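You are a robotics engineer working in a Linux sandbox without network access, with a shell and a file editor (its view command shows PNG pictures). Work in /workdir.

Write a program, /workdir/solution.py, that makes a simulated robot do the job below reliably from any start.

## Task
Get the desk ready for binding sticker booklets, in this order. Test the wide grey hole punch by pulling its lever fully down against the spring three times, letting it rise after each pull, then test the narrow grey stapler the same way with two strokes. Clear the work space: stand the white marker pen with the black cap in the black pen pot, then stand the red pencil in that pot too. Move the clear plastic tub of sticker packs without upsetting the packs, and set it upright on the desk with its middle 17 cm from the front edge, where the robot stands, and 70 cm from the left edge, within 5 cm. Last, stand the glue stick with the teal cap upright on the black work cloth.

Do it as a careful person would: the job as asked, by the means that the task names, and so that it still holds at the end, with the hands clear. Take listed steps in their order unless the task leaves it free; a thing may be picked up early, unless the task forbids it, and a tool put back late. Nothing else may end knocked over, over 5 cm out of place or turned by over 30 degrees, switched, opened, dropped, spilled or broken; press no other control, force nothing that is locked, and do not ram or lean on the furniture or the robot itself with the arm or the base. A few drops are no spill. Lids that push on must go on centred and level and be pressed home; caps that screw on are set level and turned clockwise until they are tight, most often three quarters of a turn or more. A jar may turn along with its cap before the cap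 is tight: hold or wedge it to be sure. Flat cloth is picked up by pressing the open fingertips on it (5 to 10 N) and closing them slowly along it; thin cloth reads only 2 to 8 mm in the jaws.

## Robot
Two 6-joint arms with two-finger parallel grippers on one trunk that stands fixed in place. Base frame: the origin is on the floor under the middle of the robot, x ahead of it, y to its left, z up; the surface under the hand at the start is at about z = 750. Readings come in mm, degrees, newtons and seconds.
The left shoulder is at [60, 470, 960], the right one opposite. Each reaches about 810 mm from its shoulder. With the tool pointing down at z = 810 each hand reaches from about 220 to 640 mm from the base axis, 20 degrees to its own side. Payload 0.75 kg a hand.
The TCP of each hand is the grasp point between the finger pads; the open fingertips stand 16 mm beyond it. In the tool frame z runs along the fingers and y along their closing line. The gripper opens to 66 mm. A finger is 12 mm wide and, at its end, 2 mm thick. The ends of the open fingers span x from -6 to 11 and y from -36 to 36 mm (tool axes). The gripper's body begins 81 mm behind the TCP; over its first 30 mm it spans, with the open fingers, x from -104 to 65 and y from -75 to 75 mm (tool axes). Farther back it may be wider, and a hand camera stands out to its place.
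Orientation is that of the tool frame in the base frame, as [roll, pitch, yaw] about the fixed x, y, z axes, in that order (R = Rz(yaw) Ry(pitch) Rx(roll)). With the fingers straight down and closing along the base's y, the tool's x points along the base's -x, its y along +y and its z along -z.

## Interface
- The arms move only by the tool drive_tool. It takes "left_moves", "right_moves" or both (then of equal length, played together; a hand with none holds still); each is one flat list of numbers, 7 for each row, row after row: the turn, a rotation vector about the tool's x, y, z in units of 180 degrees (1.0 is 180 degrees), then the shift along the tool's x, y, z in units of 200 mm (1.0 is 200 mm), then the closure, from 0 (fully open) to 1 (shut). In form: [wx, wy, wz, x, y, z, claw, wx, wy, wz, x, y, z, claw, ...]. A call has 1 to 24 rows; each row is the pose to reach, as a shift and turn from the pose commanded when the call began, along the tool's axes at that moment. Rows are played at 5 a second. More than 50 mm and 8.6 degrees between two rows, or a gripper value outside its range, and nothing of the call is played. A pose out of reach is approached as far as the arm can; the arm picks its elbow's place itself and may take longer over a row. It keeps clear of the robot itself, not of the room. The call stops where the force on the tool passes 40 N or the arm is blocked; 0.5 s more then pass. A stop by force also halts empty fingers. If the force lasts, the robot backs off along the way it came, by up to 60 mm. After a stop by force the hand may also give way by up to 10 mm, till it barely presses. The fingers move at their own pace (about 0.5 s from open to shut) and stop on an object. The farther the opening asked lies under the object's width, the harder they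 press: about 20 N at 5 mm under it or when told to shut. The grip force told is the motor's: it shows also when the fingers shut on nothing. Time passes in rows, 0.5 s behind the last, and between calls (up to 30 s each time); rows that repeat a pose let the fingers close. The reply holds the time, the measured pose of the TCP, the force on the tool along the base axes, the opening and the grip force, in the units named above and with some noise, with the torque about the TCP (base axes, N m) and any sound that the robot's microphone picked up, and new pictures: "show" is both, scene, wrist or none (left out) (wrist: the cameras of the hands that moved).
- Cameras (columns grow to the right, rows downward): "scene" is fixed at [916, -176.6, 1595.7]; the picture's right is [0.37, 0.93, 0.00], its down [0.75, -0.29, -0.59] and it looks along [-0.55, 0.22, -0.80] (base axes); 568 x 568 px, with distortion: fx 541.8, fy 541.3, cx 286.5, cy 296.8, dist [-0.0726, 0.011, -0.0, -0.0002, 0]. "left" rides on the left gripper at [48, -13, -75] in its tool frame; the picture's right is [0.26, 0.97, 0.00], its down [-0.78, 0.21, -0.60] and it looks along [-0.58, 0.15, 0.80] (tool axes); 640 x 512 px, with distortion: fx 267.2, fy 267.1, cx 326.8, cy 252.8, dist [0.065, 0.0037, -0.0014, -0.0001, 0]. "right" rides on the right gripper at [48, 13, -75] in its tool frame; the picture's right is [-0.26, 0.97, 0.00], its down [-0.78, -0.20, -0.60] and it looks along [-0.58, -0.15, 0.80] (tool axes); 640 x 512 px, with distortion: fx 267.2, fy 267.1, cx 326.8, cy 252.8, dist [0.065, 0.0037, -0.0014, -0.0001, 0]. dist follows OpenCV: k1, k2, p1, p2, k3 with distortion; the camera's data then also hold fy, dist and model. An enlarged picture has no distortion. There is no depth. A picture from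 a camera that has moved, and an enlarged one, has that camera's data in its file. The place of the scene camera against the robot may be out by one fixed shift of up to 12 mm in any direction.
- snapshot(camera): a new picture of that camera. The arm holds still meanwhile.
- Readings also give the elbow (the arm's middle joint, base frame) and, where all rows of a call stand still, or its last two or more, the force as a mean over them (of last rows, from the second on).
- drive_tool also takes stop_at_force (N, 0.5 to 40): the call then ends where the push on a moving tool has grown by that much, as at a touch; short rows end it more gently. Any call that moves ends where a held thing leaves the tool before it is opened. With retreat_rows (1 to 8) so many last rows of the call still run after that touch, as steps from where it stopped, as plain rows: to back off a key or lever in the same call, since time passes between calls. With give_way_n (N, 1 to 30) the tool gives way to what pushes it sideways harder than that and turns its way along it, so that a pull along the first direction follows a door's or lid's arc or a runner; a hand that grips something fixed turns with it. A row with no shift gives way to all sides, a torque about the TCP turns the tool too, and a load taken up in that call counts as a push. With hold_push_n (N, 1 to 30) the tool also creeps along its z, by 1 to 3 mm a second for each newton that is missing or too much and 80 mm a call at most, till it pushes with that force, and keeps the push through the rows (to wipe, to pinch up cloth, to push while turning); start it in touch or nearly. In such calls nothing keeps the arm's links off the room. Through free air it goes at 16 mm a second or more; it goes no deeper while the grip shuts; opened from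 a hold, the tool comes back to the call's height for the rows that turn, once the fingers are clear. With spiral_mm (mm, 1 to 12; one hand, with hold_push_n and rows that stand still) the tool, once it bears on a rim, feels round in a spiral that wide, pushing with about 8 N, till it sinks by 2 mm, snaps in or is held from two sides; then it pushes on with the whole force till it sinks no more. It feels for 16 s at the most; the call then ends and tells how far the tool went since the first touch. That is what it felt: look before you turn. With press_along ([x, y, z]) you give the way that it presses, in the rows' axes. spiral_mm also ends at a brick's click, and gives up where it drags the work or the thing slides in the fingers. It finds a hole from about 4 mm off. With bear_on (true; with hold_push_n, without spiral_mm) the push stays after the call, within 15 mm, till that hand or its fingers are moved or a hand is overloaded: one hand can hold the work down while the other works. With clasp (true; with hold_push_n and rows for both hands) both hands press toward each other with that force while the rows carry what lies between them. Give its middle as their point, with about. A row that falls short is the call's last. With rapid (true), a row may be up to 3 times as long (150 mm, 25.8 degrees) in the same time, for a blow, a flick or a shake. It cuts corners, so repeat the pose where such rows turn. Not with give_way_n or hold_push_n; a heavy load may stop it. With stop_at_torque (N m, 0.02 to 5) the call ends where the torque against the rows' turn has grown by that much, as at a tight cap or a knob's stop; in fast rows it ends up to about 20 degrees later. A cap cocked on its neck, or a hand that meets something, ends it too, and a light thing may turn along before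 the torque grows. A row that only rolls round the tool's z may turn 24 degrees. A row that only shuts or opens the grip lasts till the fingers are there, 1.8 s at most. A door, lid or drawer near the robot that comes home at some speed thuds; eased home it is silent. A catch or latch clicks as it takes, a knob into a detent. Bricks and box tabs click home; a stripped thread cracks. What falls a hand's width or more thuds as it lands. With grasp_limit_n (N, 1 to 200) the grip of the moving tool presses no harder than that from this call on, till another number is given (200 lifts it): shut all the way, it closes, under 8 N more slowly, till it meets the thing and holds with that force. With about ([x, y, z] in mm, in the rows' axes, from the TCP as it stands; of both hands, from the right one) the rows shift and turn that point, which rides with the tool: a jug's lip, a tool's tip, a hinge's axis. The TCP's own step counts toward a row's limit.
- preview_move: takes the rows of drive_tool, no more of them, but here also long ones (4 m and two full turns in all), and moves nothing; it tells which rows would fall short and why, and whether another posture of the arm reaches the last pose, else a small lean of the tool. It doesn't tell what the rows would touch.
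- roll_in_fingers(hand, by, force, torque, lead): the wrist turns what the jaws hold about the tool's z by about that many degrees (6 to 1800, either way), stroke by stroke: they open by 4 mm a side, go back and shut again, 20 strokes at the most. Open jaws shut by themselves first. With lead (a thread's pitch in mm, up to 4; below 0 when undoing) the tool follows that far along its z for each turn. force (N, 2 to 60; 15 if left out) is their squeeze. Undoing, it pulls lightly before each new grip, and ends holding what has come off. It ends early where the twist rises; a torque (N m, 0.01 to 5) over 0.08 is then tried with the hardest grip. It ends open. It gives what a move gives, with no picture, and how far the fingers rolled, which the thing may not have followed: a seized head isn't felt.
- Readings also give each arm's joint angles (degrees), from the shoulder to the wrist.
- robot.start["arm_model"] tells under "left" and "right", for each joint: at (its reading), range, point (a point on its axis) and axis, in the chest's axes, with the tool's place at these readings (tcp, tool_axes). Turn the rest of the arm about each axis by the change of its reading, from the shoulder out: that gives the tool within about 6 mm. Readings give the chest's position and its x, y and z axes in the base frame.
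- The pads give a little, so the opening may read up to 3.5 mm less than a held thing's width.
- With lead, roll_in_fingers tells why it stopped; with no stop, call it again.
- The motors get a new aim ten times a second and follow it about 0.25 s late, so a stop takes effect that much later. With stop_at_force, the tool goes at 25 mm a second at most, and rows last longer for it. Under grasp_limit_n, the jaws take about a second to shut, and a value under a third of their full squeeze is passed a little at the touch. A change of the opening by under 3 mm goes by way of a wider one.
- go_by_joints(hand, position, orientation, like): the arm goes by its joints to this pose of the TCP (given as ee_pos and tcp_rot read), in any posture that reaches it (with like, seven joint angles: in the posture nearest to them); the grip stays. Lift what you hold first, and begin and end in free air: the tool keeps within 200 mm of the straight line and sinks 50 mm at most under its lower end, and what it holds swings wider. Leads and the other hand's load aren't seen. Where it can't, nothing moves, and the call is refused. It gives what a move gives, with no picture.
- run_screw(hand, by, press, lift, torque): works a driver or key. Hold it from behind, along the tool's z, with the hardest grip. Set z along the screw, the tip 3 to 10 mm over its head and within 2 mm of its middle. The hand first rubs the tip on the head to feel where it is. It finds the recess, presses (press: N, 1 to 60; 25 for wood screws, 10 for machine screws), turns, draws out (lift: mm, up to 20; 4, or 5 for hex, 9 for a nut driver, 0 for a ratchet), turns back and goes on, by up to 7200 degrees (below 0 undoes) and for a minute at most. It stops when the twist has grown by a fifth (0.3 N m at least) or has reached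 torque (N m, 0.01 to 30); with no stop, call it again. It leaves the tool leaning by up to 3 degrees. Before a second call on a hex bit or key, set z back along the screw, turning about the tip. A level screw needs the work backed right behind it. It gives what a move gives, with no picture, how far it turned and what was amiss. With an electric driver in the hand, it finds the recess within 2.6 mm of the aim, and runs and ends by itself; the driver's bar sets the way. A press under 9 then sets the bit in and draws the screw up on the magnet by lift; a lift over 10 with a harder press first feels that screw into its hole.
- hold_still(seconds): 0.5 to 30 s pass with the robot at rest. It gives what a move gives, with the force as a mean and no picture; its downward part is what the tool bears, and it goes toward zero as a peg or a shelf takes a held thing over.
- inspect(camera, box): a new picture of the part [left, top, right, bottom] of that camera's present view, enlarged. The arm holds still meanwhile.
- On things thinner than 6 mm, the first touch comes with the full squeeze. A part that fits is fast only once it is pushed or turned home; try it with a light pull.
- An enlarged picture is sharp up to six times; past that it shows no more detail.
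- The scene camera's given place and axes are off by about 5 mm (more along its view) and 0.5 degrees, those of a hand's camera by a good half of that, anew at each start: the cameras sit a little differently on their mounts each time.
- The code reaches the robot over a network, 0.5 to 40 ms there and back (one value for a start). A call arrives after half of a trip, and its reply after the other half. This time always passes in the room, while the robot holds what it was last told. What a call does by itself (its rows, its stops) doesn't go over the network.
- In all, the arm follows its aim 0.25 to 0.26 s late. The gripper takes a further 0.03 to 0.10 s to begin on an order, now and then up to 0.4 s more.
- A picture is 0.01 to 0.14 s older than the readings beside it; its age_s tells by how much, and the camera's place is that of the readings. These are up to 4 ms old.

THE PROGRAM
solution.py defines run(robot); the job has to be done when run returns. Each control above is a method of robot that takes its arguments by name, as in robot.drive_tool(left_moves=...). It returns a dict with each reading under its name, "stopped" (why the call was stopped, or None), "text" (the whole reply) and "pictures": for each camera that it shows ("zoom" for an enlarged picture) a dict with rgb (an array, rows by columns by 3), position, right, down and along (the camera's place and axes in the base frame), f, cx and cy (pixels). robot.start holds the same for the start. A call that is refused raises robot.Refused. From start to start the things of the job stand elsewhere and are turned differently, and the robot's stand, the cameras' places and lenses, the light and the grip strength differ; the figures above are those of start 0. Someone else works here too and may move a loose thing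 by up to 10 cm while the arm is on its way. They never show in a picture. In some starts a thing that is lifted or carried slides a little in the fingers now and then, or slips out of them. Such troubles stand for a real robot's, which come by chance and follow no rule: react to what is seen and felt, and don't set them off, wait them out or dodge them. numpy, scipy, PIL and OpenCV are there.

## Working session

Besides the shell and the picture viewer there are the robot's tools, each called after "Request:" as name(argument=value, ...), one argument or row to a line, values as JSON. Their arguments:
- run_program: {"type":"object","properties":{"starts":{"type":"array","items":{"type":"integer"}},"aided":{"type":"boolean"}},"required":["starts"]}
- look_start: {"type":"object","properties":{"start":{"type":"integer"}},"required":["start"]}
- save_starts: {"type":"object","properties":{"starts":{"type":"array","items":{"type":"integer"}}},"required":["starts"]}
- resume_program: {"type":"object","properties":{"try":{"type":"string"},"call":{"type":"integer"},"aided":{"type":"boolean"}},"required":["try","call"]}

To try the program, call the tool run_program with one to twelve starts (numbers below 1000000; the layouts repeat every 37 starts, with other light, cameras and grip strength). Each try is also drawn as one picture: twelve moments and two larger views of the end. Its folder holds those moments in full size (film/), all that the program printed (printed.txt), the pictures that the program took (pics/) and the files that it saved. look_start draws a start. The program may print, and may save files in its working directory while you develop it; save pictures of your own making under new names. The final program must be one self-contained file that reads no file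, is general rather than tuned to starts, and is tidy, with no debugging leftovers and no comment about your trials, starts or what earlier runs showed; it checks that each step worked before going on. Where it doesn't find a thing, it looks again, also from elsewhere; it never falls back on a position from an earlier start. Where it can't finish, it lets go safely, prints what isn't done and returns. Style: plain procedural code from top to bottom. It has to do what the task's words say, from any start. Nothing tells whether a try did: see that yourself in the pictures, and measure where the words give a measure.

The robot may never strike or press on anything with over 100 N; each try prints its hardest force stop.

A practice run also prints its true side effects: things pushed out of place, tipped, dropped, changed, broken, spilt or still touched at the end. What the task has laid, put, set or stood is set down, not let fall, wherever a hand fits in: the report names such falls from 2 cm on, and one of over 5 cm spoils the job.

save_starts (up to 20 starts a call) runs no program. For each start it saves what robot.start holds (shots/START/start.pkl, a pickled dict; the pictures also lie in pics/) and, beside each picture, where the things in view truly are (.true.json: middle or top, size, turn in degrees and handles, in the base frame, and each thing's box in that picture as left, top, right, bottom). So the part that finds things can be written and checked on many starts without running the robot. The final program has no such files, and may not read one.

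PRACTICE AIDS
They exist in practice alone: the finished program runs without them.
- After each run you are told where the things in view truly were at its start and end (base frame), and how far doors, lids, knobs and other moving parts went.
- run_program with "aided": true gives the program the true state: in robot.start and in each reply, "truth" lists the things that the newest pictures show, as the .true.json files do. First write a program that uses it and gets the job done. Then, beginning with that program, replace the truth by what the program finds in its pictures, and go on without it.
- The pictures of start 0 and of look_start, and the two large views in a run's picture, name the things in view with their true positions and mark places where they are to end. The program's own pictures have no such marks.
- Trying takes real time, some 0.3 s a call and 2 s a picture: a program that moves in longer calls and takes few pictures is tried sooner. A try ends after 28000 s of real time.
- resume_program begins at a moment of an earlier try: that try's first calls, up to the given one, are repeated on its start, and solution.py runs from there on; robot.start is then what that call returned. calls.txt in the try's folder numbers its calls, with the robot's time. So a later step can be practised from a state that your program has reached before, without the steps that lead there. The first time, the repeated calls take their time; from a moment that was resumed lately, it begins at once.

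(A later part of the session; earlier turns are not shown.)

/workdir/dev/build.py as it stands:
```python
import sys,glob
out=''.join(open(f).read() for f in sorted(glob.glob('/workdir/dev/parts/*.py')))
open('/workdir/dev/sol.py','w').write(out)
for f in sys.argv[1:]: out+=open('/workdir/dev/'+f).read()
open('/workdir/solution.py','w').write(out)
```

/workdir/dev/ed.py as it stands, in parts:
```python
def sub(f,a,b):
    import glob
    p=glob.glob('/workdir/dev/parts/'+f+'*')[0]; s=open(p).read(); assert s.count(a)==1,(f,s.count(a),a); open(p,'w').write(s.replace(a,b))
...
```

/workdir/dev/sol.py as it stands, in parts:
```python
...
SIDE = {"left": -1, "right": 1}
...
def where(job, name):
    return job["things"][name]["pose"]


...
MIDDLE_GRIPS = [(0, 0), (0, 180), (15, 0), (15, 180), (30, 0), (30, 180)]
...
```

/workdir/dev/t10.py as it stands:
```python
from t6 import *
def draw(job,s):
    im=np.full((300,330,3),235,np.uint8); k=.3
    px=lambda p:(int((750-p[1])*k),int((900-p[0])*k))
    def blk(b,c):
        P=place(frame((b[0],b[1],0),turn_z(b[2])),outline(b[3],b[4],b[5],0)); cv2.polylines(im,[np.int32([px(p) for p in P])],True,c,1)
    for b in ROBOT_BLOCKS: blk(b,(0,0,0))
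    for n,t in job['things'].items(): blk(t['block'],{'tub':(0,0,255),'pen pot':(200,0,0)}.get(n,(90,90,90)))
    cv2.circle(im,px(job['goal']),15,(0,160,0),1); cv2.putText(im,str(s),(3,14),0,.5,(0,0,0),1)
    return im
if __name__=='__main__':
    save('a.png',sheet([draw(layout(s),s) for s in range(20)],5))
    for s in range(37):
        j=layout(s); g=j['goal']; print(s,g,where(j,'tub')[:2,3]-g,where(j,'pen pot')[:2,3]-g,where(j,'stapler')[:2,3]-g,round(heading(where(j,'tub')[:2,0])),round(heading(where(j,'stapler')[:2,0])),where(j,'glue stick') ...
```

```bash
cd /workdir/dev; cat parts/10_geometry.py parts/20_clearance.py parts/30_motion.py
```

```text
"""Get the desk ready for binding sticker booklets.

The arms' readings and the cameras' places are first calibrated against each other by the grain of the desk.
Every thing is then found by fitting a small colour model to the pictures, just before it is handled, and every
step is checked before the next one begins. Lengths are in mm, angles in degrees, poses are 4 x 4 matrices.
"""
from functools import partial
from itertools import product

import cv2
import numpy as np
from scipy.ndimage import grey_erosion, uniform_filter1d
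from scipy.optimize import least_squares
from scipy.spatial.transform import Rotation

DESK = 750.0
UP = np.array([0.0, 0.0, 1.0])
SIDE = {"left": -1, "right": 1}
OTHER = {"left": "right", "right": "left"}
UPPER_ARM = np.array([60.0, 0.0, 300.0])
FOREARM = 300.0
HAND_LENGTH = 199.6
FULL_OPENING = 66.0
JOINT_LOW = np.array([-120, -95, 8, -168, 10, -169])
JOINT_HIGH = np.array([120, 65, 168, 168, 120, 169])
STRETCHED = 58.0


# ------------------------------------------------------------------------------------------------ geometry

def turn_y(angle):
    c, s = np.cos(np.radians(angle)), np.sin(np.radians(angle))
    return np.array([[c, 0, s], [0, 1, 0], [-s, 0, c]])


def turn_z(angle):
    c, s = np.cos(np.radians(angle)), np.sin(np.radians(angle))
    return np.array([[c, -s, 0], [s, c, 0], [0, 0, 1]])


def frame(position=(0, 0, 0), axes=np.eye(3)):
    pose = np.eye(4)
    pose[:3, :3], pose[:3, 3] = axes, position
    return pose


def twist(six):
    """The pose given by a rotation vector and a shift."""
    return frame(six[3:], cv2.Rodrigues(np.radians(six[:3]))[0])


def shifted(pose, shift):
    return frame(shift) @ pose


def place(pose, points):
    return np.asarray(points, float) @ pose[:3, :3].T + pose[:3, 3]


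def unit(vector):
    return vector / np.maximum(np.linalg.norm(vector, axis=-1, keepdims=True), 1e-9)


def heading(vector):
    return np.degrees(np.arctan2(vector[1], vector[0]))


def angle_between(a, b):
    return np.degrees(np.arccos(np.clip(unit(a) @ unit(b), -1, 1)))


def difference(a, b):
    """The rotation vector and the shift that lead from pose a to pose b, along the axes of a."""
    step = np.linalg.inv(a) @ b
    return Rotation.from_matrix(step[:3, :3]).as_rotvec(degrees=True), step[:3, 3]


def between(a, b, shift_step, turn_step):
    """Evenly spaced poses on the straight way from a (left out) to b."""
    turn, shift = difference(a, b)
    count = int(max(np.linalg.norm(shift) / shift_step, np.linalg.norm(turn) / turn_step)) + 1
    return [a @ twist(np.r_[turn, shift] * k / count) for k in range(1, count + 1)]


def pointing(azimuth, lean, roll):
    """Tool axes with the fingers leaning from straight down toward the azimuth."""
    return turn_z(azimuth) @ turn_y(180 - lean) @ turn_z(roll)


def shoulder(hand):
    return np.array([60.0, -470.0 * SIDE[hand], 960.0])


def elbow(hand, joints):
    return shoulder(hand) + turn_z(SIDE[hand] * joints[0]) @ turn_y(joints[1]) @ UPPER_ARM


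def tool_at(hand, joints):
    side = SIDE[hand]
    forearm = turn_z(side * joints[0]) @ turn_y(joints[1] + joints[2])
    axes = forearm @ turn_z(side * joints[3]) @ turn_y(joints[4]) @ turn_z(side * joints[5])
    return frame(elbow(hand, joints) + FOREARM * forearm[:, 2] + HAND_LENGTH * axes[:, 2], axes)


def solve_joints(hand, pose):
    """The elbow-up joint angles for a tool pose; a pose out of reach gives a stretched arm."""
    side, upper = SIDE[hand], np.linalg.norm(UPPER_ARM)
    wrist = pose[:3, 3] - HAND_LENGTH * pose[:3, 2] - shoulder(hand)
    reach = np.clip(np.linalg.norm(wrist), 20, upper + FOREARM - 1e-6)
    bend = np.degrees(np.arccos((reach ** 2 - upper ** 2 - FOREARM ** 2) / (2 * upper * FOREARM)))
    rise = np.degrees(np.arccos((reach ** 2 + upper ** 2 - FOREARM ** 2) / (2 * upper * reach)))
    pitch = heading([wrist[2], np.hypot(wrist[0], wrist[1])]) - rise
    crank = heading(UPPER_ARM[[2, 0]])
    rest = (turn_z(heading(wrist)) @ turn_y(pitch + bend)).T @ pose[:3, :3]
    return np.array([side * heading(wrist), pitch - crank, bend + crank, side * heading(rest[:2, 2]),
                     np.degrees(np.arccos(np.clip(rest[2, 2], -1, 1))), side * heading([-rest[2, 0], rest[2, 1]])])


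def reach_joints(hand, pose):
    """The joint angles for a pose that lies well within the arm's range, or None."""
    joints = solve_joints(hand, pose)
    usable = (joints > JOINT_LOW).all() and (joints < JOINT_HIGH).all() and joints[2] > 28
    return joints if usable else None


def straight_way(hand, poses, step=20.0):
    """The joint angles along straight lines through the poses, or None where the arm cannot follow them."""
    way = [solve_joints(hand, poses[0])]
    for a, b in zip(poses, poses[1:]):
        for pose in between(a, b, step, step / 4):
            joints = reach_joints(hand, pose)
            if joints is None or np.abs(joints - way[-1]).max() > 30:
                return None
            way.append(joints)
    return way


def joint_way(a, b):
    count = int(np.abs((b - a) / [3, 3, 3, 6, 6, 7]).max()) + 1
    return [a + (b - a) * k / count for k in range(count + 1)]


# ----------------------------------------------------------------------------------------------- clearance

# Spheres (x, y, z, radius) in the tool's frame. A finger's y counts outward from its pad.
FINGER_BALLS = np.array([[2.5 + side * spread, radius, 16 - depth, radius] for side in (-1, 1)
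                         for depth, radius, spread in ((2.5, 2.5, 6), (8, 3.5, 5), (15, 5, 5), (24, 7, 5.5),
                                                       (35, 9.5, 6), (49, 12.5, 7), (68, 15, 8))])
HAND_BALLS = np.array([[x, y, -96, 20] for x in (-12, 12) for y in (-56, -28, 0, 28, 56)]
                      + [[50, 13, -86, 15], [50, -13, -86, 15], [28, 0, -108, 18], [-45, 0, -110, 24],
                         [-86, 10, -114, 27], [-86, -10, -114, 27], [0, 0, -130, 36], [0, 0, -165, 32],
                         [0, 0, -200, 34]], float)
# Upright blocks: x, y, yaw, half length, half width, rounding added all round, height of the top.
ROBOT_BLOCKS = np.array([(0, 0, 0, 165, 592, 0, 835), (60, 470, 0, 0, 0, 85, 985), (60, -470, 0, 0, 0, 85, 985)])
UNSURVEYED = (620, 100, 0, 210, 500, 0, DESK + 180)


def carry_balls(pose, balls):
    return np.c_[place(pose, balls[:, :3]), balls[:, 3]]


def finger_balls(opening):
    one = FINGER_BALLS + [0, opening / 2, 0, 0]
    return np.r_[one, one * [1, -1, 1, 1]]


def rod_balls(a, b, radius):
    count = int(np.linalg.norm(np.subtract(b, a)) / radius / 1.5) + 2
    return np.c_[np.linspace(a, b, count), np.full(count, radius)]


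def arm_balls(hand, joints, opening):
    """Spheres round the fingers, the hand and the forearm."""
    pose = tool_at(hand, joints)
    forearm = rod_balls(pose[:3, 3] - HAND_LENGTH * pose[:3, 2], elbow(hand, joints), 36)
    return np.r_[carry_balls(pose, np.r_[finger_balls(opening), HAND_BALLS]), forearm]


def block_gaps(balls, blocks):
    """How far each sphere stays from the nearest block."""
    x, y, yaw, length, width, rounding, top = np.array(blocks, float).T[:, :, None]
    dx, dy, c, s = balls[:, 0] - x, balls[:, 1] - y, np.cos(np.radians(yaw)), np.sin(np.radians(yaw))
    aside = np.hypot(np.maximum(np.abs(c * dx + s * dy) - length, 0), np.maximum(np.abs(c * dy - s * dx) - width, 0))
    aside, over = aside - rounding, balls[:, 2] - top
    outside = np.hypot(np.maximum(aside, 0), np.maximum(over, 0)) + np.minimum(np.maximum(aside, over), 0)
    return outside.min(0) - balls[:, 3]


def ball_gap(a, b):
    return (np.linalg.norm(a[:, None, :3] - b[None, :, :3], axis=-1) - a[:, None, 3] - b[None, :, 3]).min()


def over_desk(balls):
    return (balls[:, 2] - balls[:, 3]).min() - DESK


def blocks_but(job, *names):
    """The robot's stand, with a berth round it, and the things on the desk as last seen, without the named ones."""
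    things = [thing["block"] for name, thing in job["things"].items() if name not in names]
    return [*(ROBOT_BLOCKS + job["berth"] * np.array([0, 0, 0, 0, 0, 1, 1])), *job["keep_out"], *things]


def way_gaps(job, hand, way, load=None):
    """The clearance of the arm and its load from the desk, the things and the other arm along a way."""
    other = arm_balls(OTHER[hand], true_joints(job, OTHER[hand]), FULL_OPENING) + [0, 0, 0, 20]
    blocks, gaps = blocks_but(job), []
    for joints in way:
        balls = arm_balls(hand, joints, opening_of(job, hand))
        if load is not None:
            balls = np.r_[balls, carry_balls(tool_at(hand, joints), load)]
        gaps.append(min(block_gaps(balls, blocks).min(), over_desk(balls), ball_gap(balls, other)))
    return np.array(gaps)


# -------------------------------------------------------------------------------------------------- motion

STICTION = np.array([0.1, 0.75, 0.3, 0.12, 0.2, 0.22])
SOFTNESS = np.array([0.2, 0.2, 0.2, 0.65, 0.65, 0.65])  # degrees that each joint yields to one newton metre
TOUCH = 13.0  # newtons: more than friction alone shows while the tool goes down


def new_job(robot):
    """All that the program knows: the latest reading, the calibration, the things' places and what is in hand."""
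    job = {"robot": robot, "reading": robot.start, "things": {}, "scene_error": np.zeros(6), "wood": {},
           "last_view": {}, "grip": None, "keep_out": [UNSURVEYED], "berth": 13.0, "tub_front": np.array([-1.0, 0, 0]),
           "strokes": {}, "held_end": {}, "potted": set(), "before": {}, "contents": {}}
    for hand in SIDE:
        job[hand] = {"aim": read_pose(job, hand), "closure": 0.0, "direction": np.zeros(6),
                     "lag": {1: -STICTION, -1: STICTION}, "weight": 0.0,
                     "offsets": np.zeros(6), "mount_error": np.zeros(6), "base_error": np.zeros(3)}
    return job


def read_pose(job, hand):
    axes = Rotation.from_euler("xyz", job["reading"][hand + "_tcp_rot"], degrees=True).as_matrix()
    return frame(job["reading"][hand + "_ee_pos"], axes)


def read_joints(job, hand):
    return solve_joints(hand, read_pose(job, hand))


def as_true(job, hand, joints):
    """The joint angles of a faultless arm that would stand where this arm does when it reads these."""
    return solve_joints(hand, shifted(tool_at(hand, joints + job[hand]["offsets"]), job[hand]["base_error"]))


def as_read(job, hand, joints):
    return solve_joints(hand, shifted(tool_at(hand, joints), -job[hand]["base_error"])) - job[hand]["offsets"]


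def true_joints(job, hand):
    return as_true(job, hand, read_joints(job, hand))


def true_pose(job, hand):
    return tool_at(hand, true_joints(job, hand))


def opening_of(job, hand):
    return job["reading"][hand + "_gripper_width"]


def play(job, hand, aims, **options):
    """Command these tool poses, in rows and calls of the allowed size. Gives why it was stopped, or None."""
    arm = job[hand]
    poses = [pose for a, b in zip([arm["aim"]] + aims, aims) for pose in between(a, b, 48, 8.3)]
    calls = -(-len(poses) // 24)
    for part in np.array_split(np.array(poses), calls):
        rows = []
        for pose in part:
            turn, shift = difference(arm["aim"], pose)
            rows += [*(turn / 180), *(shift / 200), arm["closure"]]
        job["reading"] = job["robot"].drive_tool(**{hand + "_moves": [float(v) for v in rows]}, **options)
        arm["aim"] = part[-1]
        if job["reading"]["stopped"]:
            arm["aim"], arm["direction"] = read_pose(job, hand), np.zeros(6)
            arm["lag"] = {1: -STICTION, -1: STICTION}
            return job["reading"]["stopped"]
        if "out of reach" in job["reading"]["text"]:
            lag = np.where(arm["direction"] > 0, arm["lag"][1], arm["lag"][-1])
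            arm["aim"] = tool_at(hand, read_joints(job, hand) - lag)
            job["berth"] = job["berth"] + 5 * ("robot's body" in job["reading"]["text"])
            return "out of reach"
    return None


def yielding(hand, joints):
    """How far the joints give way to one newton that pushes the tool up."""
    rises = [tool_at(hand, joints + step)[2, 3] - tool_at(hand, joints)[2, 3] for step in np.eye(6)]
    return SOFTNESS * np.degrees(rises) / 1000


def follow(job, hand, way, learn=True, push=0.0, **options):
    """Drive along true joint angles, aiming each joint ahead by the lag that friction gives it in its direction.

    The aim also leads by what it takes to bear the weight in the hand, and to end up pressing down with the push.
    """
    arm = job[hand]
    before = read_joints(job, hand)
    way = np.array([as_read(job, hand, joints) for joints in way])
    way = np.r_[way[:-1], [0.3 * way[-2] + 0.7 * way[-1]], way[-1:]]
    leads = [(arm["weight"] - push * k / (len(way) - 1)) * yielding(hand, joints) for k, joints in enumerate(way)]
    lag, aims = before - solve_joints(hand, arm["aim"]) + leads[0], []
    for k in range(1, len(way)):
        step = way[k] - way[k - 1]
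        arm["direction"] = np.where(np.abs(step) > 0.012, np.sign(step), arm["direction"])
        lag = np.where(np.abs(step) > 0.012, np.where(step > 0, arm["lag"][1], arm["lag"][-1]), lag)
        if k == 1:
            aims.append(way[0] - lag + leads[0])
        aims.append(way[k] - lag + leads[k])
    stopped = play(job, hand, [tool_at(hand, joints) for joints in aims + aims[-1:]], **options)
    if learn and not stopped:
        now = read_joints(job, hand)
        stuck = (np.abs(now - before) < 0.03) & (np.abs(way[-1] - now) > 0.08)
        seen = np.clip(now - aims[-1] + leads[-1] - 0.12 * stuck * arm["direction"], -3.5, 3.5)
        lags = {sign: np.where(arm["direction"] == sign, seen, arm["lag"][sign]) for sign in (1, -1)}
        width = np.clip(lags[-1] - lags[1], 0.5 * STICTION, 2.8 * STICTION + 0.2)
        arm["lag"] = {1: np.where(arm["direction"] < 0, lags[-1] - width, lags[1]),
                      -1: np.where(arm["direction"] < 0, lags[-1], lags[1] + width)}
    return stopped


def settle(job, hand, goal, within):
    """Correct the tool until it truly lies this near the goal. It gives up where something holds the tool back."""
    lag, last_miss = job[hand]["lag"], np.inf
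    for _ in range(6):
        turn, miss = (np.linalg.norm(part) for part in difference(true_pose(job, hand), goal))
        if miss < within and turn < within / 2:
            return
        held_back = miss > max(7, 0.8 * last_miss) or bearing(job, hand) > TOUCH
        if held_back or follow(job, hand, [true_joints(job, hand), solve_joints(hand, goal)]):
            job[hand]["lag"] = lag
            return
        last_miss = miss


def move(job, hand, goal, within=None, step=20.0, **options):
    """Move the tool along a straight line."""
    way = straight_way(hand, [true_pose(job, hand), goal], step)
    if way is None:
        way = joint_way(true_joints(job, hand), solve_joints(hand, goal))
    stopped = follow(job, hand, way, **options)
    if within and not stopped:
        settle(job, hand, goal, within)
    return stopped


def above(hand, pose, height):
    """The joint angles for the pose raised by this much, drawn in toward the shoulder as far as need be."""
    inward = unit((shoulder(hand) - pose[:3, 3]) * [1, 1, 0])
    for back in range(0, int(height) + 1, 20):
        joints = reach_joints(hand, shifted(pose, height * UP + back * inward))
        if joints is not None:
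            return joints
    return solve_joints(hand, pose)


def travel(job, hand, goal, load=None, within=None):
    """Go to a pose through free air, as low as keeps the arm and its load clear of everything."""
    start, end, best = true_joints(job, hand), solve_joints(hand, goal), None
    heights = (0, 40, 90, 150, 220, 300)
    for first, last in sorted(((a, b) for a in heights for b in heights), key=sum):
        corners = [start, above(hand, tool_at(hand, start), first), above(hand, goal, last), end]
        way = [start] + [q for a, b in zip(corners, corners[1:]) if np.abs(a - b).max() > 1e-3
                         for q in joint_way(a, b)[1:]] + [end]
        gaps = way_gaps(job, hand, way, load)
        along = np.r_[0, np.cumsum(np.abs(np.diff(way, axis=0)).max(1))]
        wanted = np.minimum(30, np.minimum(gaps[0] - 3 + along / 2, gaps[-1] - 3 + (along[-1] - along) / 2))
        shortfall = (wanted - gaps).max()
        if best is None or shortfall < best[0]:
            best = shortfall, way[:-1] if len(way) > 2 else way
        if shortfall <= 0:
            break
    if best[0] > 22:
        raise RuntimeError(f"the {hand} arm has no clear way")
    if follow(job, hand, best[1]):
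        raise RuntimeError(f"the {hand} arm was stopped on its way")
    if within:
        settle(job, hand, goal, within)


def bearing(job, hand):
    """The upward force on the tool, with the joints' friction in it."""
    return job["reading"][hand + "_ft_force"][2]


def ease_off(job, hand):
    """Where the tool presses down harder than a touch, raise its aim by as much."""
    if bearing(job, hand) > TOUCH:
        aim = solve_joints(hand, job[hand]["aim"])
        play(job, hand, [tool_at(hand, aim + (bearing(job, hand) - TOUCH + 3) * yielding(hand, aim))] * 2)


def touch_down(job, hand, goal):
    """Lower the tool in short steps until it is at the goal or bears on something."""
    for pose in between(true_pose(job, hand), goal, 7, 5):
        if bearing(job, hand) > TOUCH or move(job, hand, pose, step=3.0, learn=False):
            break
    ease_off(job, hand)


def set_fingers(job, hand, opening):
    """Open or shut the fingers; a stop halts them, so they are then told again."""
    job[hand]["closure"] = float(np.clip(1 - opening / FULL_OPENING, 0, 1))
    if play(job, hand, [job[hand]["aim"]] * 3):
        play(job, hand, [job[hand]["aim"]] * 3)


def open_fingers(job, hand):
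    """Open the fingers fully, which also takes them out of their camera's view."""
    if opening_of(job, hand) < FULL_OPENING - 5:
        set_fingers(job, hand, FULL_OPENING)
```

```bash
cd /workdir/dev; cat parts/55_survey.py parts/60_levers.py parts/65_holding.py parts/85_glue.py
```

```text
# -------------------------------------------------------------------------------------------------- survey

PARKED = {"left": frame((280, 625, 1050), pointing(35, 0, 0)), "right": frame((280, -625, 1050), pointing(-35, 0, 0))}
# Tool poses to look from: the position, then the fingers' azimuth, lean and roll.
LOOKOUTS = {
    "left": [((330, 470, 1040), (80, 55, 155)), ((520, 330, 1060), (0, 45, 165)), ((470, 60, 1040), (-45, 40, 155)),
             ((330, 330, 980), (-30, 10, 110)), ((340, 130, 1000), (-45, 20, 0)), ((330, 330, 980), (0, 0, 0)),
             ((380, 200, 1000), (0, 10, -100))],
    "right": [((350, -330, 980), (0, 0, -90)), ((400, -300, 1000), (10, 20, 0)), ((300, -200, 960), (50, 0, 0)),
              ((330, -120, 980), (45, 10, 100)), ((380, -150, 1030), (70, 55, 160)),
              ((480, -300, 1040), (20, 45, 150))]}
CORNER_LOOKOUTS = [((380, 200, 1000), (0, 10, -100)), ((330, 400, 1000), (10, 15, -80)),
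                   ((300, 600, 1000), (20, 15, -80))]
ON_DESK = ["hole punch", "stapler", "marker", "pencil", "pen pot", "tub", "glue stick"]


def park(job, *hands):
    for hand in hands:
        if np.linalg.norm(difference(true_pose(job, hand), PARKED[hand])[1]) > 30:
            travel(job, hand, PARKED[hand])


def look_round(job, rise=0):
    """A scene picture with the arms out of the way, and the pictures that the hands take on a round each."""
    job["keep_out"].append(UNSURVEYED)
    try:
        park(job, *SIDE)
        views = [look(job, "scene")]
        for hand in SIDE:
            open_fingers(job, hand)
            for position, orientation in LOOKOUTS[hand]:
                travel(job, hand, frame(position + rise * UP, pointing(*orientation)))
                views.append(look(job, hand))
            park(job, hand)
    finally:
        job["keep_out"].pop()
    return views


def find_tub_goal(job, views):
    """Where the tub is to stand, measured from the front left corner of the desk."""
    outward = [view for view in views if view["camera"] == "left" and view["eye"][1, 2] > 0.4]
    corner = best_fit(outward, KINDS["desk corner"], (150, 900), (200, 330)) if outward else None
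    for position, orientation in CORNER_LOOKOUTS:
        if corner is None:
            travel(job, "left", frame(position, pointing(*orientation)))
            corner = best_fit([look(job, "left")], KINDS["desk corner"], (150, 900), (200, 330))
    if corner is None:
        raise RuntimeError("the desk's edges were not found")
    return corner[:3, 3] + [170, -700, 0]


def survey(job):
    """Calibrate the arms and the cameras, find the things and measure the desk."""
    views = look_round(job)
    if not calibrate(job, views[0], views[1:]):
        views += look_round(job, 30)[1:]
        if not calibrate(job, views[0], views[1:]):
            raise RuntimeError("the cameras could not be calibrated")
    job["things"] = {}
    for name in ON_DESK:
        if not spot_anywhere(job, name, views):
            find_again(job, name)
    behind_tub = where(job, "tub") @ frame((0, -185, 0))
    job["keep_out"] = [(*behind_tub[:2, 3], heading(behind_tub[:2, 0]), 220, 100, 0, DESK + 110)]
    job["tub_goal"] = find_tub_goal(job, views)


def spot_anywhere(job, name, views):
    """Search the pictures of a round for a thing, going first by the scene picture and then by all of them."""
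    return any(spot(job, name, views, rough_views, anywhere=True) for rough_views in (views[:1], views))


def find_again(job, name):
    if not spot_anywhere(job, name, look_round(job, 15)):
        raise RuntimeError(f"the {name} was not found")


def nearest_hand(job, name):
    return min(SIDE, key=lambda hand: np.linalg.norm(shoulder(hand) - where(job, name)[:3, 3]))


def refresh(job):
    """Take the hands out of the way and note where the things stand now, as far as the scene camera shows them."""
    park(job, *SIDE)
    scene = look(job, "scene")
    for name in list(job["things"]):
        pose, fit = settle_on_desk([scene], KINDS[name], where(job, name))
        if fit < KINDS[name]["least"] or np.linalg.norm(pose[:3, 3] - where(job, name)[:3, 3]) > 10:
            spot(job, name, [view for view in [zoom(job, "scene", pose[:3, 3], 220)] if view is not None] or [scene])


def close_views(job, hand, point, radius):
    return [view for view in (look(job, hand), zoom(job, "scene", point, radius)) if view is not None]


def same_place(a, b, slack=1.0):
    turn, shift = difference(a, b)
    return np.linalg.norm(shift) < 9 * slack and np.linalg.norm(turn) < 7 * slack


def approach(job, name, plan, height):
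    """Hover over a thing and look, until it lies where it was expected. Gives the hand and its pose at the thing.

    A thing that does not show from there is sought on a round, and counts as seen if that finds it in the same place.
    """
    confirmed = False
    for slack in (1, 1, 1.3, 1.6, 2, 2.5):
        before = where(job, name)
        hand, pose = plan(job, name)
        park(job, OTHER[hand])
        open_fingers(job, hand)
        travel(job, hand, tool_at(hand, above(hand, pose, height)))
        if not spot(job, name, close_views(job, hand, before[:3, 3], 170)) and not confirmed:
            find_again(job, name)
            confirmed = same_place(before, where(job, name), 1.5)
        elif same_place(before, where(job, name), slack):
            return hand, where(job, name) @ np.linalg.inv(before) @ pose
    raise RuntimeError(f"the {name} does not stay in its place")


def last_look(job, name, hand):
    """Make sure, just before a thing is touched, that it does not show clearly better somewhere else.

    The hand now hides a part of it, which leaves its place along its length less sure.
    """
    before = where(job, name)
    views = close_views(job, hand, before[:3, 3], 170)
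    spot(job, name, views)
    old_fit, new_fit = likeness(views, KINDS[name]["look"], np.array([before, where(job, name)]))
    turn, shift = difference(before, where(job, name))
    TRACE("last look", name, turn, shift, round(float(old_fit), 2), round(float(new_fit), 2))
    if new_fit > old_fit + 0.15 and (np.linalg.norm(shift / [18, 9, 9]) > 1 or np.linalg.norm(turn) > 7):
        raise RuntimeError(f"the {name} has been moved")
    note(job, name, before)


def first_of(options, name):
    """The hand and the pose of the best of these ways to get at a thing."""
    if not options:
        raise RuntimeError(f"no hand gets at the {name}")
    return options[0][1:]


def room_at(job, hand, pose, opening, *ignored):
    """How far the hand stays from the desk (but for its fingers) and the things; very little if out of reach."""
    joints = reach_joints(hand, pose)
    if joints is None:
        return -99.0
    balls = arm_balls(hand, joints, opening)
    return min(block_gaps(balls, blocks_but(job, *ignored)).min(), over_desk(balls[2 * len(FINGER_BALLS):]))


def ease(hand, pose):
    """How many degrees the joints stay from their limits and from a stretch at which friction reads as a push."""
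    joints = solve_joints(hand, pose)
    return min((joints - JOINT_LOW).min(), (JOINT_HIGH - joints).min(), joints[2] - STRETCHED)


# -------------------------------------------------------------------------------------------------- levers

def plan_press(job, name):
    """A hand and its pose with the shut fingertips on the lever's handle."""
    handle, options = place(where(job, name), KINDS[name]["handle"]), []
    for hand in SIDE:
        away = handle - shoulder(hand)
        for lean in (0, 12, 24):
            for turn in (0, 90, 180, 270):
                axes = pointing(heading(away), lean, heading(away) - heading(where(job, name)[:2, 0]) + turn)
                pose = frame(handle - 16 * axes[:, 2], axes)
                room = min(room_at(job, hand, shifted(pose, rise * UP), 0, name) for rise in (-25, 40))
                cost = lean + np.linalg.norm(away) / 20 - 3 * (turn % 180 > 0)
                options.append((min(room, 20) + min(ease(hand, pose), 30) / 2 - cost, room, hand, pose))
    _, room, hand, pose = max(options, key=lambda option: option[0])
    if room < 0:
        raise RuntimeError(f"no hand gets at the {name}")
    return hand, pose


def stroke(job, hand, touch, full):
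    """Press a lever down until it goes no farther, and let it rise. True if it went its full way against a stop."""
    def depth():
        return touch[2, 3] - true_pose(job, hand)[2, 3]

    move(job, hand, shifted(touch, 6 * UP), within=2.0)
    stopped, at_stop = move(job, hand, shifted(touch, (1 - full) * UP), step=4.0, learn=False, push=11.0), False
    for _ in range(6):
        if stopped or at_stop or depth() > full + 9:
            break
        before, aim = depth(), solve_joints(hand, job[hand]["aim"])
        stopped = play(job, hand, [tool_at(hand, aim - 5.0 * yielding(hand, aim))] * 3)
        TRACE("press", depth(), bearing(job, hand), true_pose(job, hand)[:3, 3] - touch[:3, 3], job["reading"][hand + "_ft_force"], stopped)
        at_stop = depth() - before < 0.9 and bearing(job, hand) > 22
    reached = depth()
    let_up(job, hand, shifted(touch, 18 * UP))
    return (at_stop or bool(stopped)) and abs(reached - full) < 8


def let_up(job, hand, goal):
    """Take the push off without a jerk, and rise to the goal."""
    play(job, hand, [tool_at(hand, read_joints(job, hand))] * 2)
    job[hand]["direction"] = np.zeros(6)
    move(job, hand, goal, step=8.0, learn=False)


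def test_lever(job, name, strokes):
    """Work a lever until it has been fully down so many times in all."""
    counts = job["strokes"]
    if counts.setdefault(name, 0) < strokes:
        hand, touch = approach(job, name, plan_press, 70)
        move(job, hand, shifted(touch, 18 * UP))
        last_look(job, name, hand)
        set_fingers(job, hand, 0)
        while counts[name] < strokes and stroke(job, hand, touch, KINDS[name]["stroke"]):
            counts[name] += 1
        move(job, hand, tool_at(hand, above(hand, touch, 70)))
    if counts[name] < strokes:
        raise RuntimeError(f"the {name} did not go fully down")


# ------------------------------------------------------------------------------------ taking and letting go

def holds(job):
    """Whether the fingers still stand as far apart as the thing is wide. The tub may pry them open a little."""
    grip = job["grip"]
    if grip is None:
        return False
    widest = grip["width"] + (11 if grip["name"] == "tub" else 4)
    return max(0.45, grip["width"] - 5) < opening_of(job, grip["hand"]) < widest


def check_grip(job, stopped=None):
    if not holds(job):
        raise RuntimeError(f"the {job['grip']['name']} is not in the fingers")
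    if stopped:
        raise RuntimeError(f"the hand was stopped with the {job['grip']['name']}")


def reach_down(job, name, hand, pose, opening, clear):
    """Lower the open fingers to a thing, from a height at which they clear it."""
    set_fingers(job, hand, opening)
    if move(job, hand, shifted(pose, clear * UP), within=1.5):
        raise RuntimeError(f"the hand was stopped over the {name}")
    last_look(job, name, hand)
    if move(job, hand, pose, step=4.0, learn=False) or true_pose(job, hand)[2, 3] - pose[2, 3] > 8:
        raise RuntimeError(f"the fingers did not get down to the {name}")
    ease_off(job, hand)


def take(job, name, hand, pose, width, opening, shape, clear):
    """Shut the fingers round a thing whose shape is a set of spheres in its own frame."""
    reach_down(job, name, hand, pose, opening, clear)
    set_fingers(job, hand, 0)
    held = np.linalg.inv(true_pose(job, hand)) @ where(job, name)
    TRACE("take", name, difference(pose, true_pose(job, hand)), opening_of(job, hand), job["reading"][hand + "_ft_force"])
    job["grip"] = {"name": name, "hand": hand, "width": width, "opening": opening, "held": held, "shape": shape,
                   "home": true_pose(job, hand)}
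    del job["things"][name]
    check_grip(job)


def held_pose(job):
    return true_pose(job, job["grip"]["hand"]) @ job["grip"]["held"]


def load_of(job):
    return carry_balls(job["grip"]["held"], job["grip"]["shape"])


def carry(job, goal, within=None):
    travel(job, job["grip"]["hand"], goal, load_of(job), within)
    check_grip(job)


def lift(job, height):
    hand = job["grip"]["hand"]
    check_grip(job, move(job, hand, tool_at(hand, above(hand, true_pose(job, hand), height)), step=10.0))


def nearest_rest(name, pose):
    """The pose in which a thing would rest on the desk right under this one."""
    rest = min(KINDS[name]["rests"], key=lambda rest: abs(rest[2, 0] - pose[2, 0]))
    return frame((*pose[:2, 3], rest[2, 3]), rest[:3, :3] if stands(rest) else turn_z(heading(pose[:2, 0])))


def release(job, opening, away):
    """Open the fingers, note whether the thing is left in the pot or where on the desk, and draw the hand off."""
    grip = job["grip"]
    name, hand = grip["name"], grip["hand"]
    rest = nearest_rest(name, held_pose(job))
    if name in job["before"] and np.linalg.norm((rest - where(job, "pen pot"))[:2, 3]) < POT_RADIUS + 12:
        job["potted"].add(name)
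    else:
        note(job, name, rest)
    job["grip"], job[hand]["weight"] = None, 0.0
    set_fingers(job, hand, opening)
    move(job, hand, shifted(true_pose(job, hand), away), step=10.0, learn=False)


def set_down(job, pose):
    """Lower the held thing to the tool pose at which it rests on the desk, and let go."""
    grip = job["grip"]
    hand = grip["hand"]
    touch_down(job, hand, pose)
    job[hand]["weight"] = 0.0
    if bearing(job, hand) < TOUCH - 4:
        move(job, hand, shifted(pose, -0.5 * UP), step=3.0, learn=False, push=2.0)
        ease_off(job, hand)
    TRACE("down", difference(pose, true_pose(job, hand)), job["reading"][hand + "_ft_force"])
    TRUE(job, "sticker tub", "glue stick")
    set_fingers(job, hand, grip["width"] + 5)
    release(job, grip["opening"], 30 * (UP - pose[:3, 2]))


def let_go(job):
    """Put down what is held, open the fingers and take the hands out of the way."""
    grip = job["grip"]
    if holds(job):
        if grip["name"] == "tub":
            rest = nearest_rest("tub", held_pose(job)) @ np.linalg.inv(grip["held"])
        else:
            rest = grip["home"]
            carry(job, shifted(rest, 25 * UP), within=2.0)
        set_down(job, rest)
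    elif grip is not None:
        release(job, grip["opening"], 50 * UP)
    park(job, *SIDE)


# ---------------------------------------------------------------------------------------------- glue stick

CLOTH_XS, CLOTH_YS = np.arange(200, 850, 5.0), np.arange(-800, 801, 5.0)
CLOTH_TOP = 3.5  # the stick is let go at the top of the cloth's folds, so as not to press or drag it


def cloth_margins(views):
    """How far each spot of the desk lies inside the largest black patch, which is the bare part of the cloth."""
    dark = gather(views, "dark", level_grid(CLOTH_XS, CLOTH_YS, DESK + 2))[0]
    black = cv2.morphologyEx(np.uint8(dark > 0.5), cv2.MORPH_CLOSE, np.ones((3, 3)))
    margins = 5 * cv2.distanceTransform(np.pad(black, 1), cv2.DIST_L2, 5)[1:-1, 1:-1]
    patches = cv2.connectedComponents(np.uint8(margins > 10))[1]
    return margins * (patches == patches.flat[margins.argmax()])


def find_cloth(job):
    park(job, *SIDE)
    margins = cloth_margins([look(job, "scene")])
    if margins.max() < 45:
        margins = cloth_margins(look_round(job, 15))
    if margins.max() < 45:
        raise RuntimeError("the work cloth was not found")
    return margins


def cloth_spot(job, hand, margins):
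    """A spot well inside the cloth and toward its middle, clear of the things and within easy reach."""
    spots, margins = level_grid(CLOTH_XS, CLOTH_YS, DESK).reshape(-1, 3), margins.ravel()
    gaps = block_gaps(np.pad(spots, ((0, 0), (0, 1))), blocks_but(job, "glue stick"))
    reach = np.linalg.norm((spots - shoulder(hand))[:, :2], axis=1)
    off_middle = np.linalg.norm(spots - np.average(spots, axis=0, weights=margins), axis=1)
    cost = off_middle / 8 + np.maximum(reach - 500, 0) / 2 + 1e3 * (margins < 25)
    return spots[np.argmax(np.minimum(np.minimum(margins, gaps - 20), 60) - cost)]


def plan_top_grip(job, name, hand):
    """The hand's pose round the cap of the standing glue stick."""
    cap, options = place(where(job, name), [KINDS[name]["length"] / 2 - 22, 0, 0]), []
    for lean in (0, 15, 30):
        for roll in range(-180, 180, 15):
            pose = frame(cap, pointing(heading(cap - shoulder(hand)), lean, 0) @ turn_z(roll))
            room = min(room_at(job, hand, shifted(pose, rise * UP), 50, name) for rise in (0, 60))
            cost = lean / 3 + lean * abs(np.sin(np.radians(roll))) + abs(roll) / 40
            options.append((min(room, 25) + min(ease(hand, pose), 20) / 2 - cost, room, pose))
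    _, room, pose = max(options, key=lambda option: option[0])
    if room < 0:
        raise RuntimeError(f"no hand gets at the {name}")
    return hand, pose


def take_glue(job, hand, foot):
    """Take the glue stick by its cap, whether it stands or has fallen over."""
    name = "glue stick"

    def plan(job, name):
        if not stands(where(job, name)):
            raise RuntimeError(f"the {name} has fallen over")
        return plan_top_grip(job, name, hand)

    if stands(where(job, name)):
        _, pose = approach(job, name, plan, 75)
        take(job, name, hand, pose, 2 * KINDS[name]["radius"], 50, rod_shape(name), clear=50)
        job["grip"]["held"][1, 3], job["held_end"][name] = 0, 1
        lift(job, 25)
    else:
        take_by_end(job, name, hand, foot + 20 * UP)


def plan_standing(job, foot):
    """The azimuth of the fingers at which the held glue stick is best stood on this spot."""
    hand, now, options = job["grip"]["hand"], true_pose(job, job["grip"]["hand"]), []
    for azimuth in range(-180, 180, 10):
        pose = upright_over(job, foot, azimuth)
        room = min(room_at(job, hand, shifted(pose, rise * UP), 50) for rise in (0, 40))
        turn = np.linalg.norm(difference(now, pose)[0])
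        options.append((min(room, 25) + min(ease(hand, pose), 20) - turn / 20, room, azimuth))
    _, room, azimuth = max(options)
    if room < 0:
        raise RuntimeError("the hand cannot get over the cloth")
    return azimuth


def glue_on_cloth(job, hand):
    """Whether the glue stick stands upright with the cloth all round it. The hand looks from above to make sure."""
    name = "glue stick"

    def in_place():
        x, y = where(job, name)[:2, 3]
        margin = job["cloth"][np.abs(CLOTH_XS - x).argmin(), np.abs(CLOTH_YS - y).argmin()]
        return stands(where(job, name)) and margin > 20

    if in_place():
        open_fingers(job, hand)
        travel(job, hand, tool_at(hand, above(hand, plan_top_grip(job, name, hand)[1], 90)))
        if not spot(job, name, close_views(job, hand, where(job, name)[:3, 3], 190)):
            find_again(job, name)
    TRUE(job, name)
    return in_place()


def stand_glue(job):
    if "cloth" not in job:
        job["cloth"] = find_cloth(job)
    hand = nearest_hand(job, "glue stick")
    if glue_on_cloth(job, hand):
        return
    foot = cloth_spot(job, hand, job["cloth"])
    take_glue(job, hand, foot)
    azimuth = plan_standing(job, foot)
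    carry(job, upright_over(job, foot + 20 * UP, azimuth), within=2.0)
    set_down(job, upright_over(job, foot + CLOTH_TOP * UP, azimuth))
    if not glue_on_cloth(job, hand):
        raise RuntimeError("the glue stick does not stand on the cloth")
```

```bash
cd /workdir/dev; cat t51.py; echo ------; cat t21.py; echo -----; cat t6.py; echo ----; cat mkres.py; cat ed.py
```

```text
from t6 import *
rng=np.random.default_rng(int(sys.argv[1])); C={}
for k in range(90):
    s=rng.integers(37); job=layout(s); job['berth']=18.; name=('pencil','marker')[k%3==0]
    if name=='pencil': del job['things']['marker']
    B=where(job,'pen pot')[:3,3]+195*UP; hand=min(SIDE,key=lambda side:np.linalg.norm(shoulder(side)-B))
    for _ in range(200):
        a=rng.uniform(0,6.28); p=shifted(where(job,name),rng.uniform(60,100)*np.array([np.cos(a),np.sin(a),0]))@frame(axes=turn_z(rng.uniform(-20,20)))
        g=block_gaps(carry_balls(p,rod_shape(name)),[t['block'] for n,t in job['things'].items() if n!=name]).min(); r=block_gaps(carry_balls(p,rod_shape(name)),ROBOT_BLOCKS).min()
        if g>2 and p[0,3]>170 and min(g,r)<25: break
    else: continue
    note(job,name,p); can=lambda:bool(best_end_grip(job,name,hand,where(job,name),B) or plan_relay(job,name,hand,B)); o=[name,'stand' if r<g else 'thing',can()]
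    for _ in range(2):
        if cornered(job,name,hand,B):
            R=rakes(job,name); o.append(bool(R))
            if not R: break
            rod=where(job,name); note(job,name,shifted(rod,-56*rod[:3,1]*np.sign(place(np.linalg.inv(rod),place(R[0][2],PINCH))[1])))
    o+=['->',can()]; C[tuple(o)]=C.get(tuple(o),0)+1
    if not o[-1]: print(s,name,p[:2,3],heading(p[:2,0]).round(),g.round(),r.round(),flush=True)
for k in sorted(C,key=str): print(k,C[k])
------
from t10 import *
pulls.__globals__['TRACE']=lambda *a:None
full='full' in sys.argv
def setup(s,shift=None,who='tub'):
    job=layout(s); job['tub_goal']=np.r_[job['goal'],750]
    for n in('marker','pencil'): del job['things'][n]
    note(job,'tub',where(job,'tub')); b=where(job,'tub')@frame((0,-185,0)); job['keep_out']=[(*b[:2,3],heading(b[:2,0]),220,100,0,860)]
    if shift is not None:
        note(job,who,shifted(where(job,who),shift))
        if block_gaps(carry_balls(where(job,'tub'),TUB_SHAPE),blocks_but(job,'tub')).min()<0: return None
    return job
def sim(job):
    log=''
    for le in (13,8,4,4):
      if not pinches(job,le):
        P=pulls(job)
        if P:
            h,p=first_of(P); w=best_pull(job,h,p)[1]; tub=where(job,'tub'); al=(np.linalg.inv(tub)@p)[0,3]; L=np.linalg.norm(w)
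            log+=' %s%+d/%d e%d'%(h[0],round(al),L,ease(h,p))
            note(job,'tub',shifted(tub,w/L*(L-15-12*(abs(al)>40)))@frame(axes=turn_z(np.sign(al)*(7 if abs(al)>40 else 2))))
    P=pinches(job,4)
    if not P: return log+' NO PINCH %d'%stretch(where(job,'tub'))
    if not full: return log+' %s e%d lean%d'%(P[0][1][0],ease(*P[0][1:]),angle_between(P[0][2][:3,2],-UP))
    try: h,p,z,way=plan_carry(job)
    except RuntimeError as e: return log+' NO WAY'
    return log+' %s e%d lean%d z%d'%(h[0],ease(h,p),angle_between(p[:3,2],-UP),z)
if __name__=='__main__':
  part=int(sys.argv[1]); 
  for s in range(part,37,2):
    t=time.time()
    if 'rand' in sys.argv:
        rng=np.random.default_rng(s)
        for k in range(3):
            a=rng.uniform(0,6.28); sh=rng.uniform(50,100)*np.array([np.cos(a),np.sin(a),0]); job=setup(s,sh)
            if job: print(s,sh[:2].round(),sim(job),flush=True)
    else: print(s,sim(setup(s)),'%.0fs'%(time.time()-t),flush=True)
-----
from t2 import *
def layout(s):
    T={}
    for t in truth(s):
        if t.get('tilt',0)<20 and not(t['name']=='pen pot' and 'centre' in t): T.setdefault(t['name'],t)
    if 'pencil' not in T: T['pencil']={'centre':(247,360,754),'yaw':-66}
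    if 'hole punch' not in T: T['hole punch']={'centre':np.add(T['hole punch lever']['centre'],[10,0,0]),'yaw':-90}
    if 'stapler' not in T: T['stapler']={'centre':T['stapler arm']['centre'],'yaw':-90}
    if 'sticker tub' not in T: T['sticker tub']={'centre':np.add(T['desk front strip']['top'],[364,27,0]),'yaw':-135}
    if 'pen pot' not in T: T['pen pot']={'top':{28:(546,254,754),33:(543,388,754),15:(580,350,754)}[s]}
    job=new_job(R0(load(s)))
    for n in NAMES:
        c,y=tpose(T,n); k=KINDS[n]; p=shifted(frame(k['rests'][0][:3,3],turn_z(y or 0)@k['rests'][0][:3,:3]),[c[0],c[1],0]); put(job,n,p)
    d=T['desk front strip']['top']; job['goal']=np.array([d[0]-125+170,d[1]+200])
    b=where(job,'tub')@frame((0,185 if where(job,'tub')[0,1]>0 else -185,0)); job['keep_out']=[(*b[:2,3],heading(b[:2,0]),220,100,0,860)]
    return job
def put(job,n,p):
    f=KINDS[n]['footprint'] if p[2,0]<.5 else (0,0,13,97)
    job['things'][n]={'pose':p,'block':(*p[:2,3],heading(p[:2,0]),*f[:3],750+f[3])}
def options(job,name,hand='left'):
    k=KINDS[name]; rod=job['things'][name]['pose']; pot=job['things']['pen pot']['pose'][:3,3]; out=[]
    for end in(1,-1):
        inset=14 if name=='marker' else (18 if end==1 else 26)
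        for lean,roll in((50,0),(45,0),(40,0),(35,0),(30,0),(20,0),(35,180),(30,180),(20,180)):
            R=pointing(heading(-end*rod[:2,0]),lean,roll); g=place(rod,[end*(k['length']/2-inset),0,0]); g[2]=751
            pose=frame(g-R@[6 if roll==0 else -6,0,16],R); q=reach_joints(hand,pose)
            if q is None or reach_joints(hand,shifted(pose,45*UP)) is None: continue
            b=arm_balls(hand,q,2*k['radius']+16); gap=min(block_gaps(b,blocks_but(job,name)).min(),(b[14:,2]-b[14:,3]).min()-750)
            n=0
            for az in range(-180,180,10):
                R2=pointing(az,90-lean,180-roll); p2=frame(pot+[0,0,k['length']],R2)
                if all(reach_joints(hand,shifted(p2,h*UP)) is not None for h in(0,90,180)): n+=1
            out.append((end,lean,roll,round(gap),n))
    return out
if __name__=='__main__':
  for s in range(37):
    job=layout(s)
    for n in('marker','pencil'):
        o=[x for x in options(job,n) if x[3]>3 and x[4]>0]; best={}
        for x in o: best.setdefault((x[0],x[2]),x)
        print('%2d %s'%(s,n[0]),' '.join('e%+d %d/%d g%d n%d;'%x for x in best.values()),end=' ' if n=='marker' else '\n')
----
from t6 import *
import pickle,sys
d,call,step=sys.argv[1],int(sys.argv[2]),int(sys.argv[3]); L=pickle.load(open(f'/workdir/runs/{d}/log.pkl','rb'))
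s=int(d.split('start')[1])%37; job=layout(s); T={}
for e in L[:call+1]:
    for t in e.get('truth',[]):
        if t['name'] in('sticker tub','glue stick') or t['name']=='pen pot' and 'top' in t: T[t['name']]=t
th={n:t['pose'] for n,t in job['things'].items() if step<=3 or n!='marker' and (step<=4 or n!='pencil')}
if 'sticker tub' in T: th['tub']=frame((*T['sticker tub']['centre'][:2],750),turn_z(T['sticker tub']['yaw']))
if 'pen pot' in T: th['pen pot']=frame((*T['pen pot']['top'][:2],750))
nx=[e for e in L[call+1:] if 'aim' in e][0]
open('res.py','w').write(f'''

def survey(job):
    set_errors(job,np.array({L[0]['errors'].tolist()})); job['tub_goal']=np.array({list(map(float,job['goal']))+[750.]}); job['keep_out']={[tuple(map(float,b)) for b in job['keep_out']]}
    for n,p in { {n:p.tolist() for n,p in th.items()} }.items(): note(job,n,np.array(p))
    for h,p in { {h:p.tolist() for h,p in nx['aim'].items()} }.items(): job[h]['aim']=np.array(p)
    if {step}>3: job['potted']['marker']=1
_nj=new_job
def new_job(robot):
    job=_nj(robot); survey(job); return job
STEPS[:]=STEPS[{step}:]
''')
def sub(f,a,b):
    import glob
    p=glob.glob('/workdir/dev/parts/'+f+'*')[0]; s=open(p).read(); assert s.count(a)==1,(f,s.count(a),a); open(p,'w').write(s.replace(a,b))
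def swap(f,a,b,new):
    import glob
    p=glob.glob('/workdir/dev/parts/'+f+'*')[0]; s=open(p).read(); i=s.index(a); j=s.index(b,i) if b else len(s); open(p,'w').write(s[:i]+new+s[j:])
```

```bash
cd /workdir/dev; python3 - <<'E'
from ed import sub,swap
sub('70','''    for hand, along, turn, (lean, roll) in product(SIDE, (0, -0.15, 0.15, -0.3, 0.3), (90, -90), MIDDLE_GRIPS):
''','''    for hand, along, turn, lean, roll in product(SIDE, np.arange(-3, 4) * 0.14, (90, -90), (0, 15, 30, 45), (0, 180)):
''')
E
python3 build.py logger.py; (timeout 500 python3 t51.py 1 > /tmp/a1.txt & timeout 500 python3 t51.py 2 > /tmp/a2.txt; wait); cat /tmp/a1.txt /tmp/a2.txt
```

```text
2 pencil [184.3 447.9] 110.0 190.0 -5.0
12 pencil [190.  412.7] 107.0 202.0 -4.0
('marker', 'thing', True, '->', True) 30
('pencil', 'stand', False, False, '->', False) 2
('pencil', 'stand', True, '->', True) 13
('pencil', 'stand', True, False, '->', True) 6
('pencil', 'stand', True, True, '->', True) 10
('pencil', 'stand', True, True, True, '->', True) 1
('pencil', 'thing', True, '->', True) 21
32 pencil [182.6 328.5] 93.0 143.0 9.0
2 pencil [172.6 403.8] 117.0 155.0 -15.0
22 marker [399.5 100.8] -80.0 3.0 214.0
('marker', 'thing', False, False, '->', False) 1
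('marker', 'thing', True, '->', True) 29
('pencil', 'stand', False, False, '->', False) 2
('pencil', 'stand', False, True, '->', True) 1
('pencil', 'stand', True, '->', True) 18
('pencil', 'stand', True, False, '->', True) 3
('pencil', 'stand', True, True, '->', True) 11
('pencil', 'thing', True, '->', True) 20
```

```bash
cd /workdir/dev; python3 - <<'E'
from ed import sub,swap
sub('70','''    rod, grips = where(job, name), []
    for hand, along, end, (lean, roll), cant in product(SIDE, (0, -0.3, 0.3), (1, -1), MIDDLE_GRIPS, (0, -15, 15)):
''','''    rod, grips, spots = where(job, name), [], (0, -0.25, 0.25, -0.4, 0.4)
    for hand, along, end, (lean, roll), cant in product(SIDE, spots, (1, -1), MIDDLE_GRIPS, (0, -15, 15)):
''')
sub('70','cost = lean + 20 * abs(along) + 0.6','cost = lean + 100 * along ** 2 + 0.6')
E
sed -i 's/job\[.berth.\]=18\./job["berth"]=13./' t51.py
python3 build.py logger.py; (timeout 560 python3 t51.py 1 > /tmp/a1.txt & timeout 560 python3 t51.py 2 > /tmp/a2.txt; wait); cat /tmp/a1.txt /tmp/a2.txt
```

```text
('marker', 'thing', True, '->', True) 30
('pencil', 'stand', True, '->', True) 13
('pencil', 'stand', True, False, '->', True) 6
('pencil', 'stand', True, True, '->', True) 12
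('pencil', 'stand', True, True, True, '->', True) 1
('pencil', 'thing', True, '->', True) 21
32 pencil [182.6 328.5] 93.0 143.0 9.0
22 marker [399.5 100.8] -80.0 3.0 214.0
('marker', 'thing', False, False, '->', False) 1
('marker', 'thing', True, '->', True) 29
('pencil', 'stand', False, False, '->', False) 1
('pencil', 'stand', True, '->', True) 19
('pencil', 'stand', True, False, '->', True) 4
('pencil', 'stand', True, True, '->', True) 11
('pencil', 'thing', True, '->', True) 20
```

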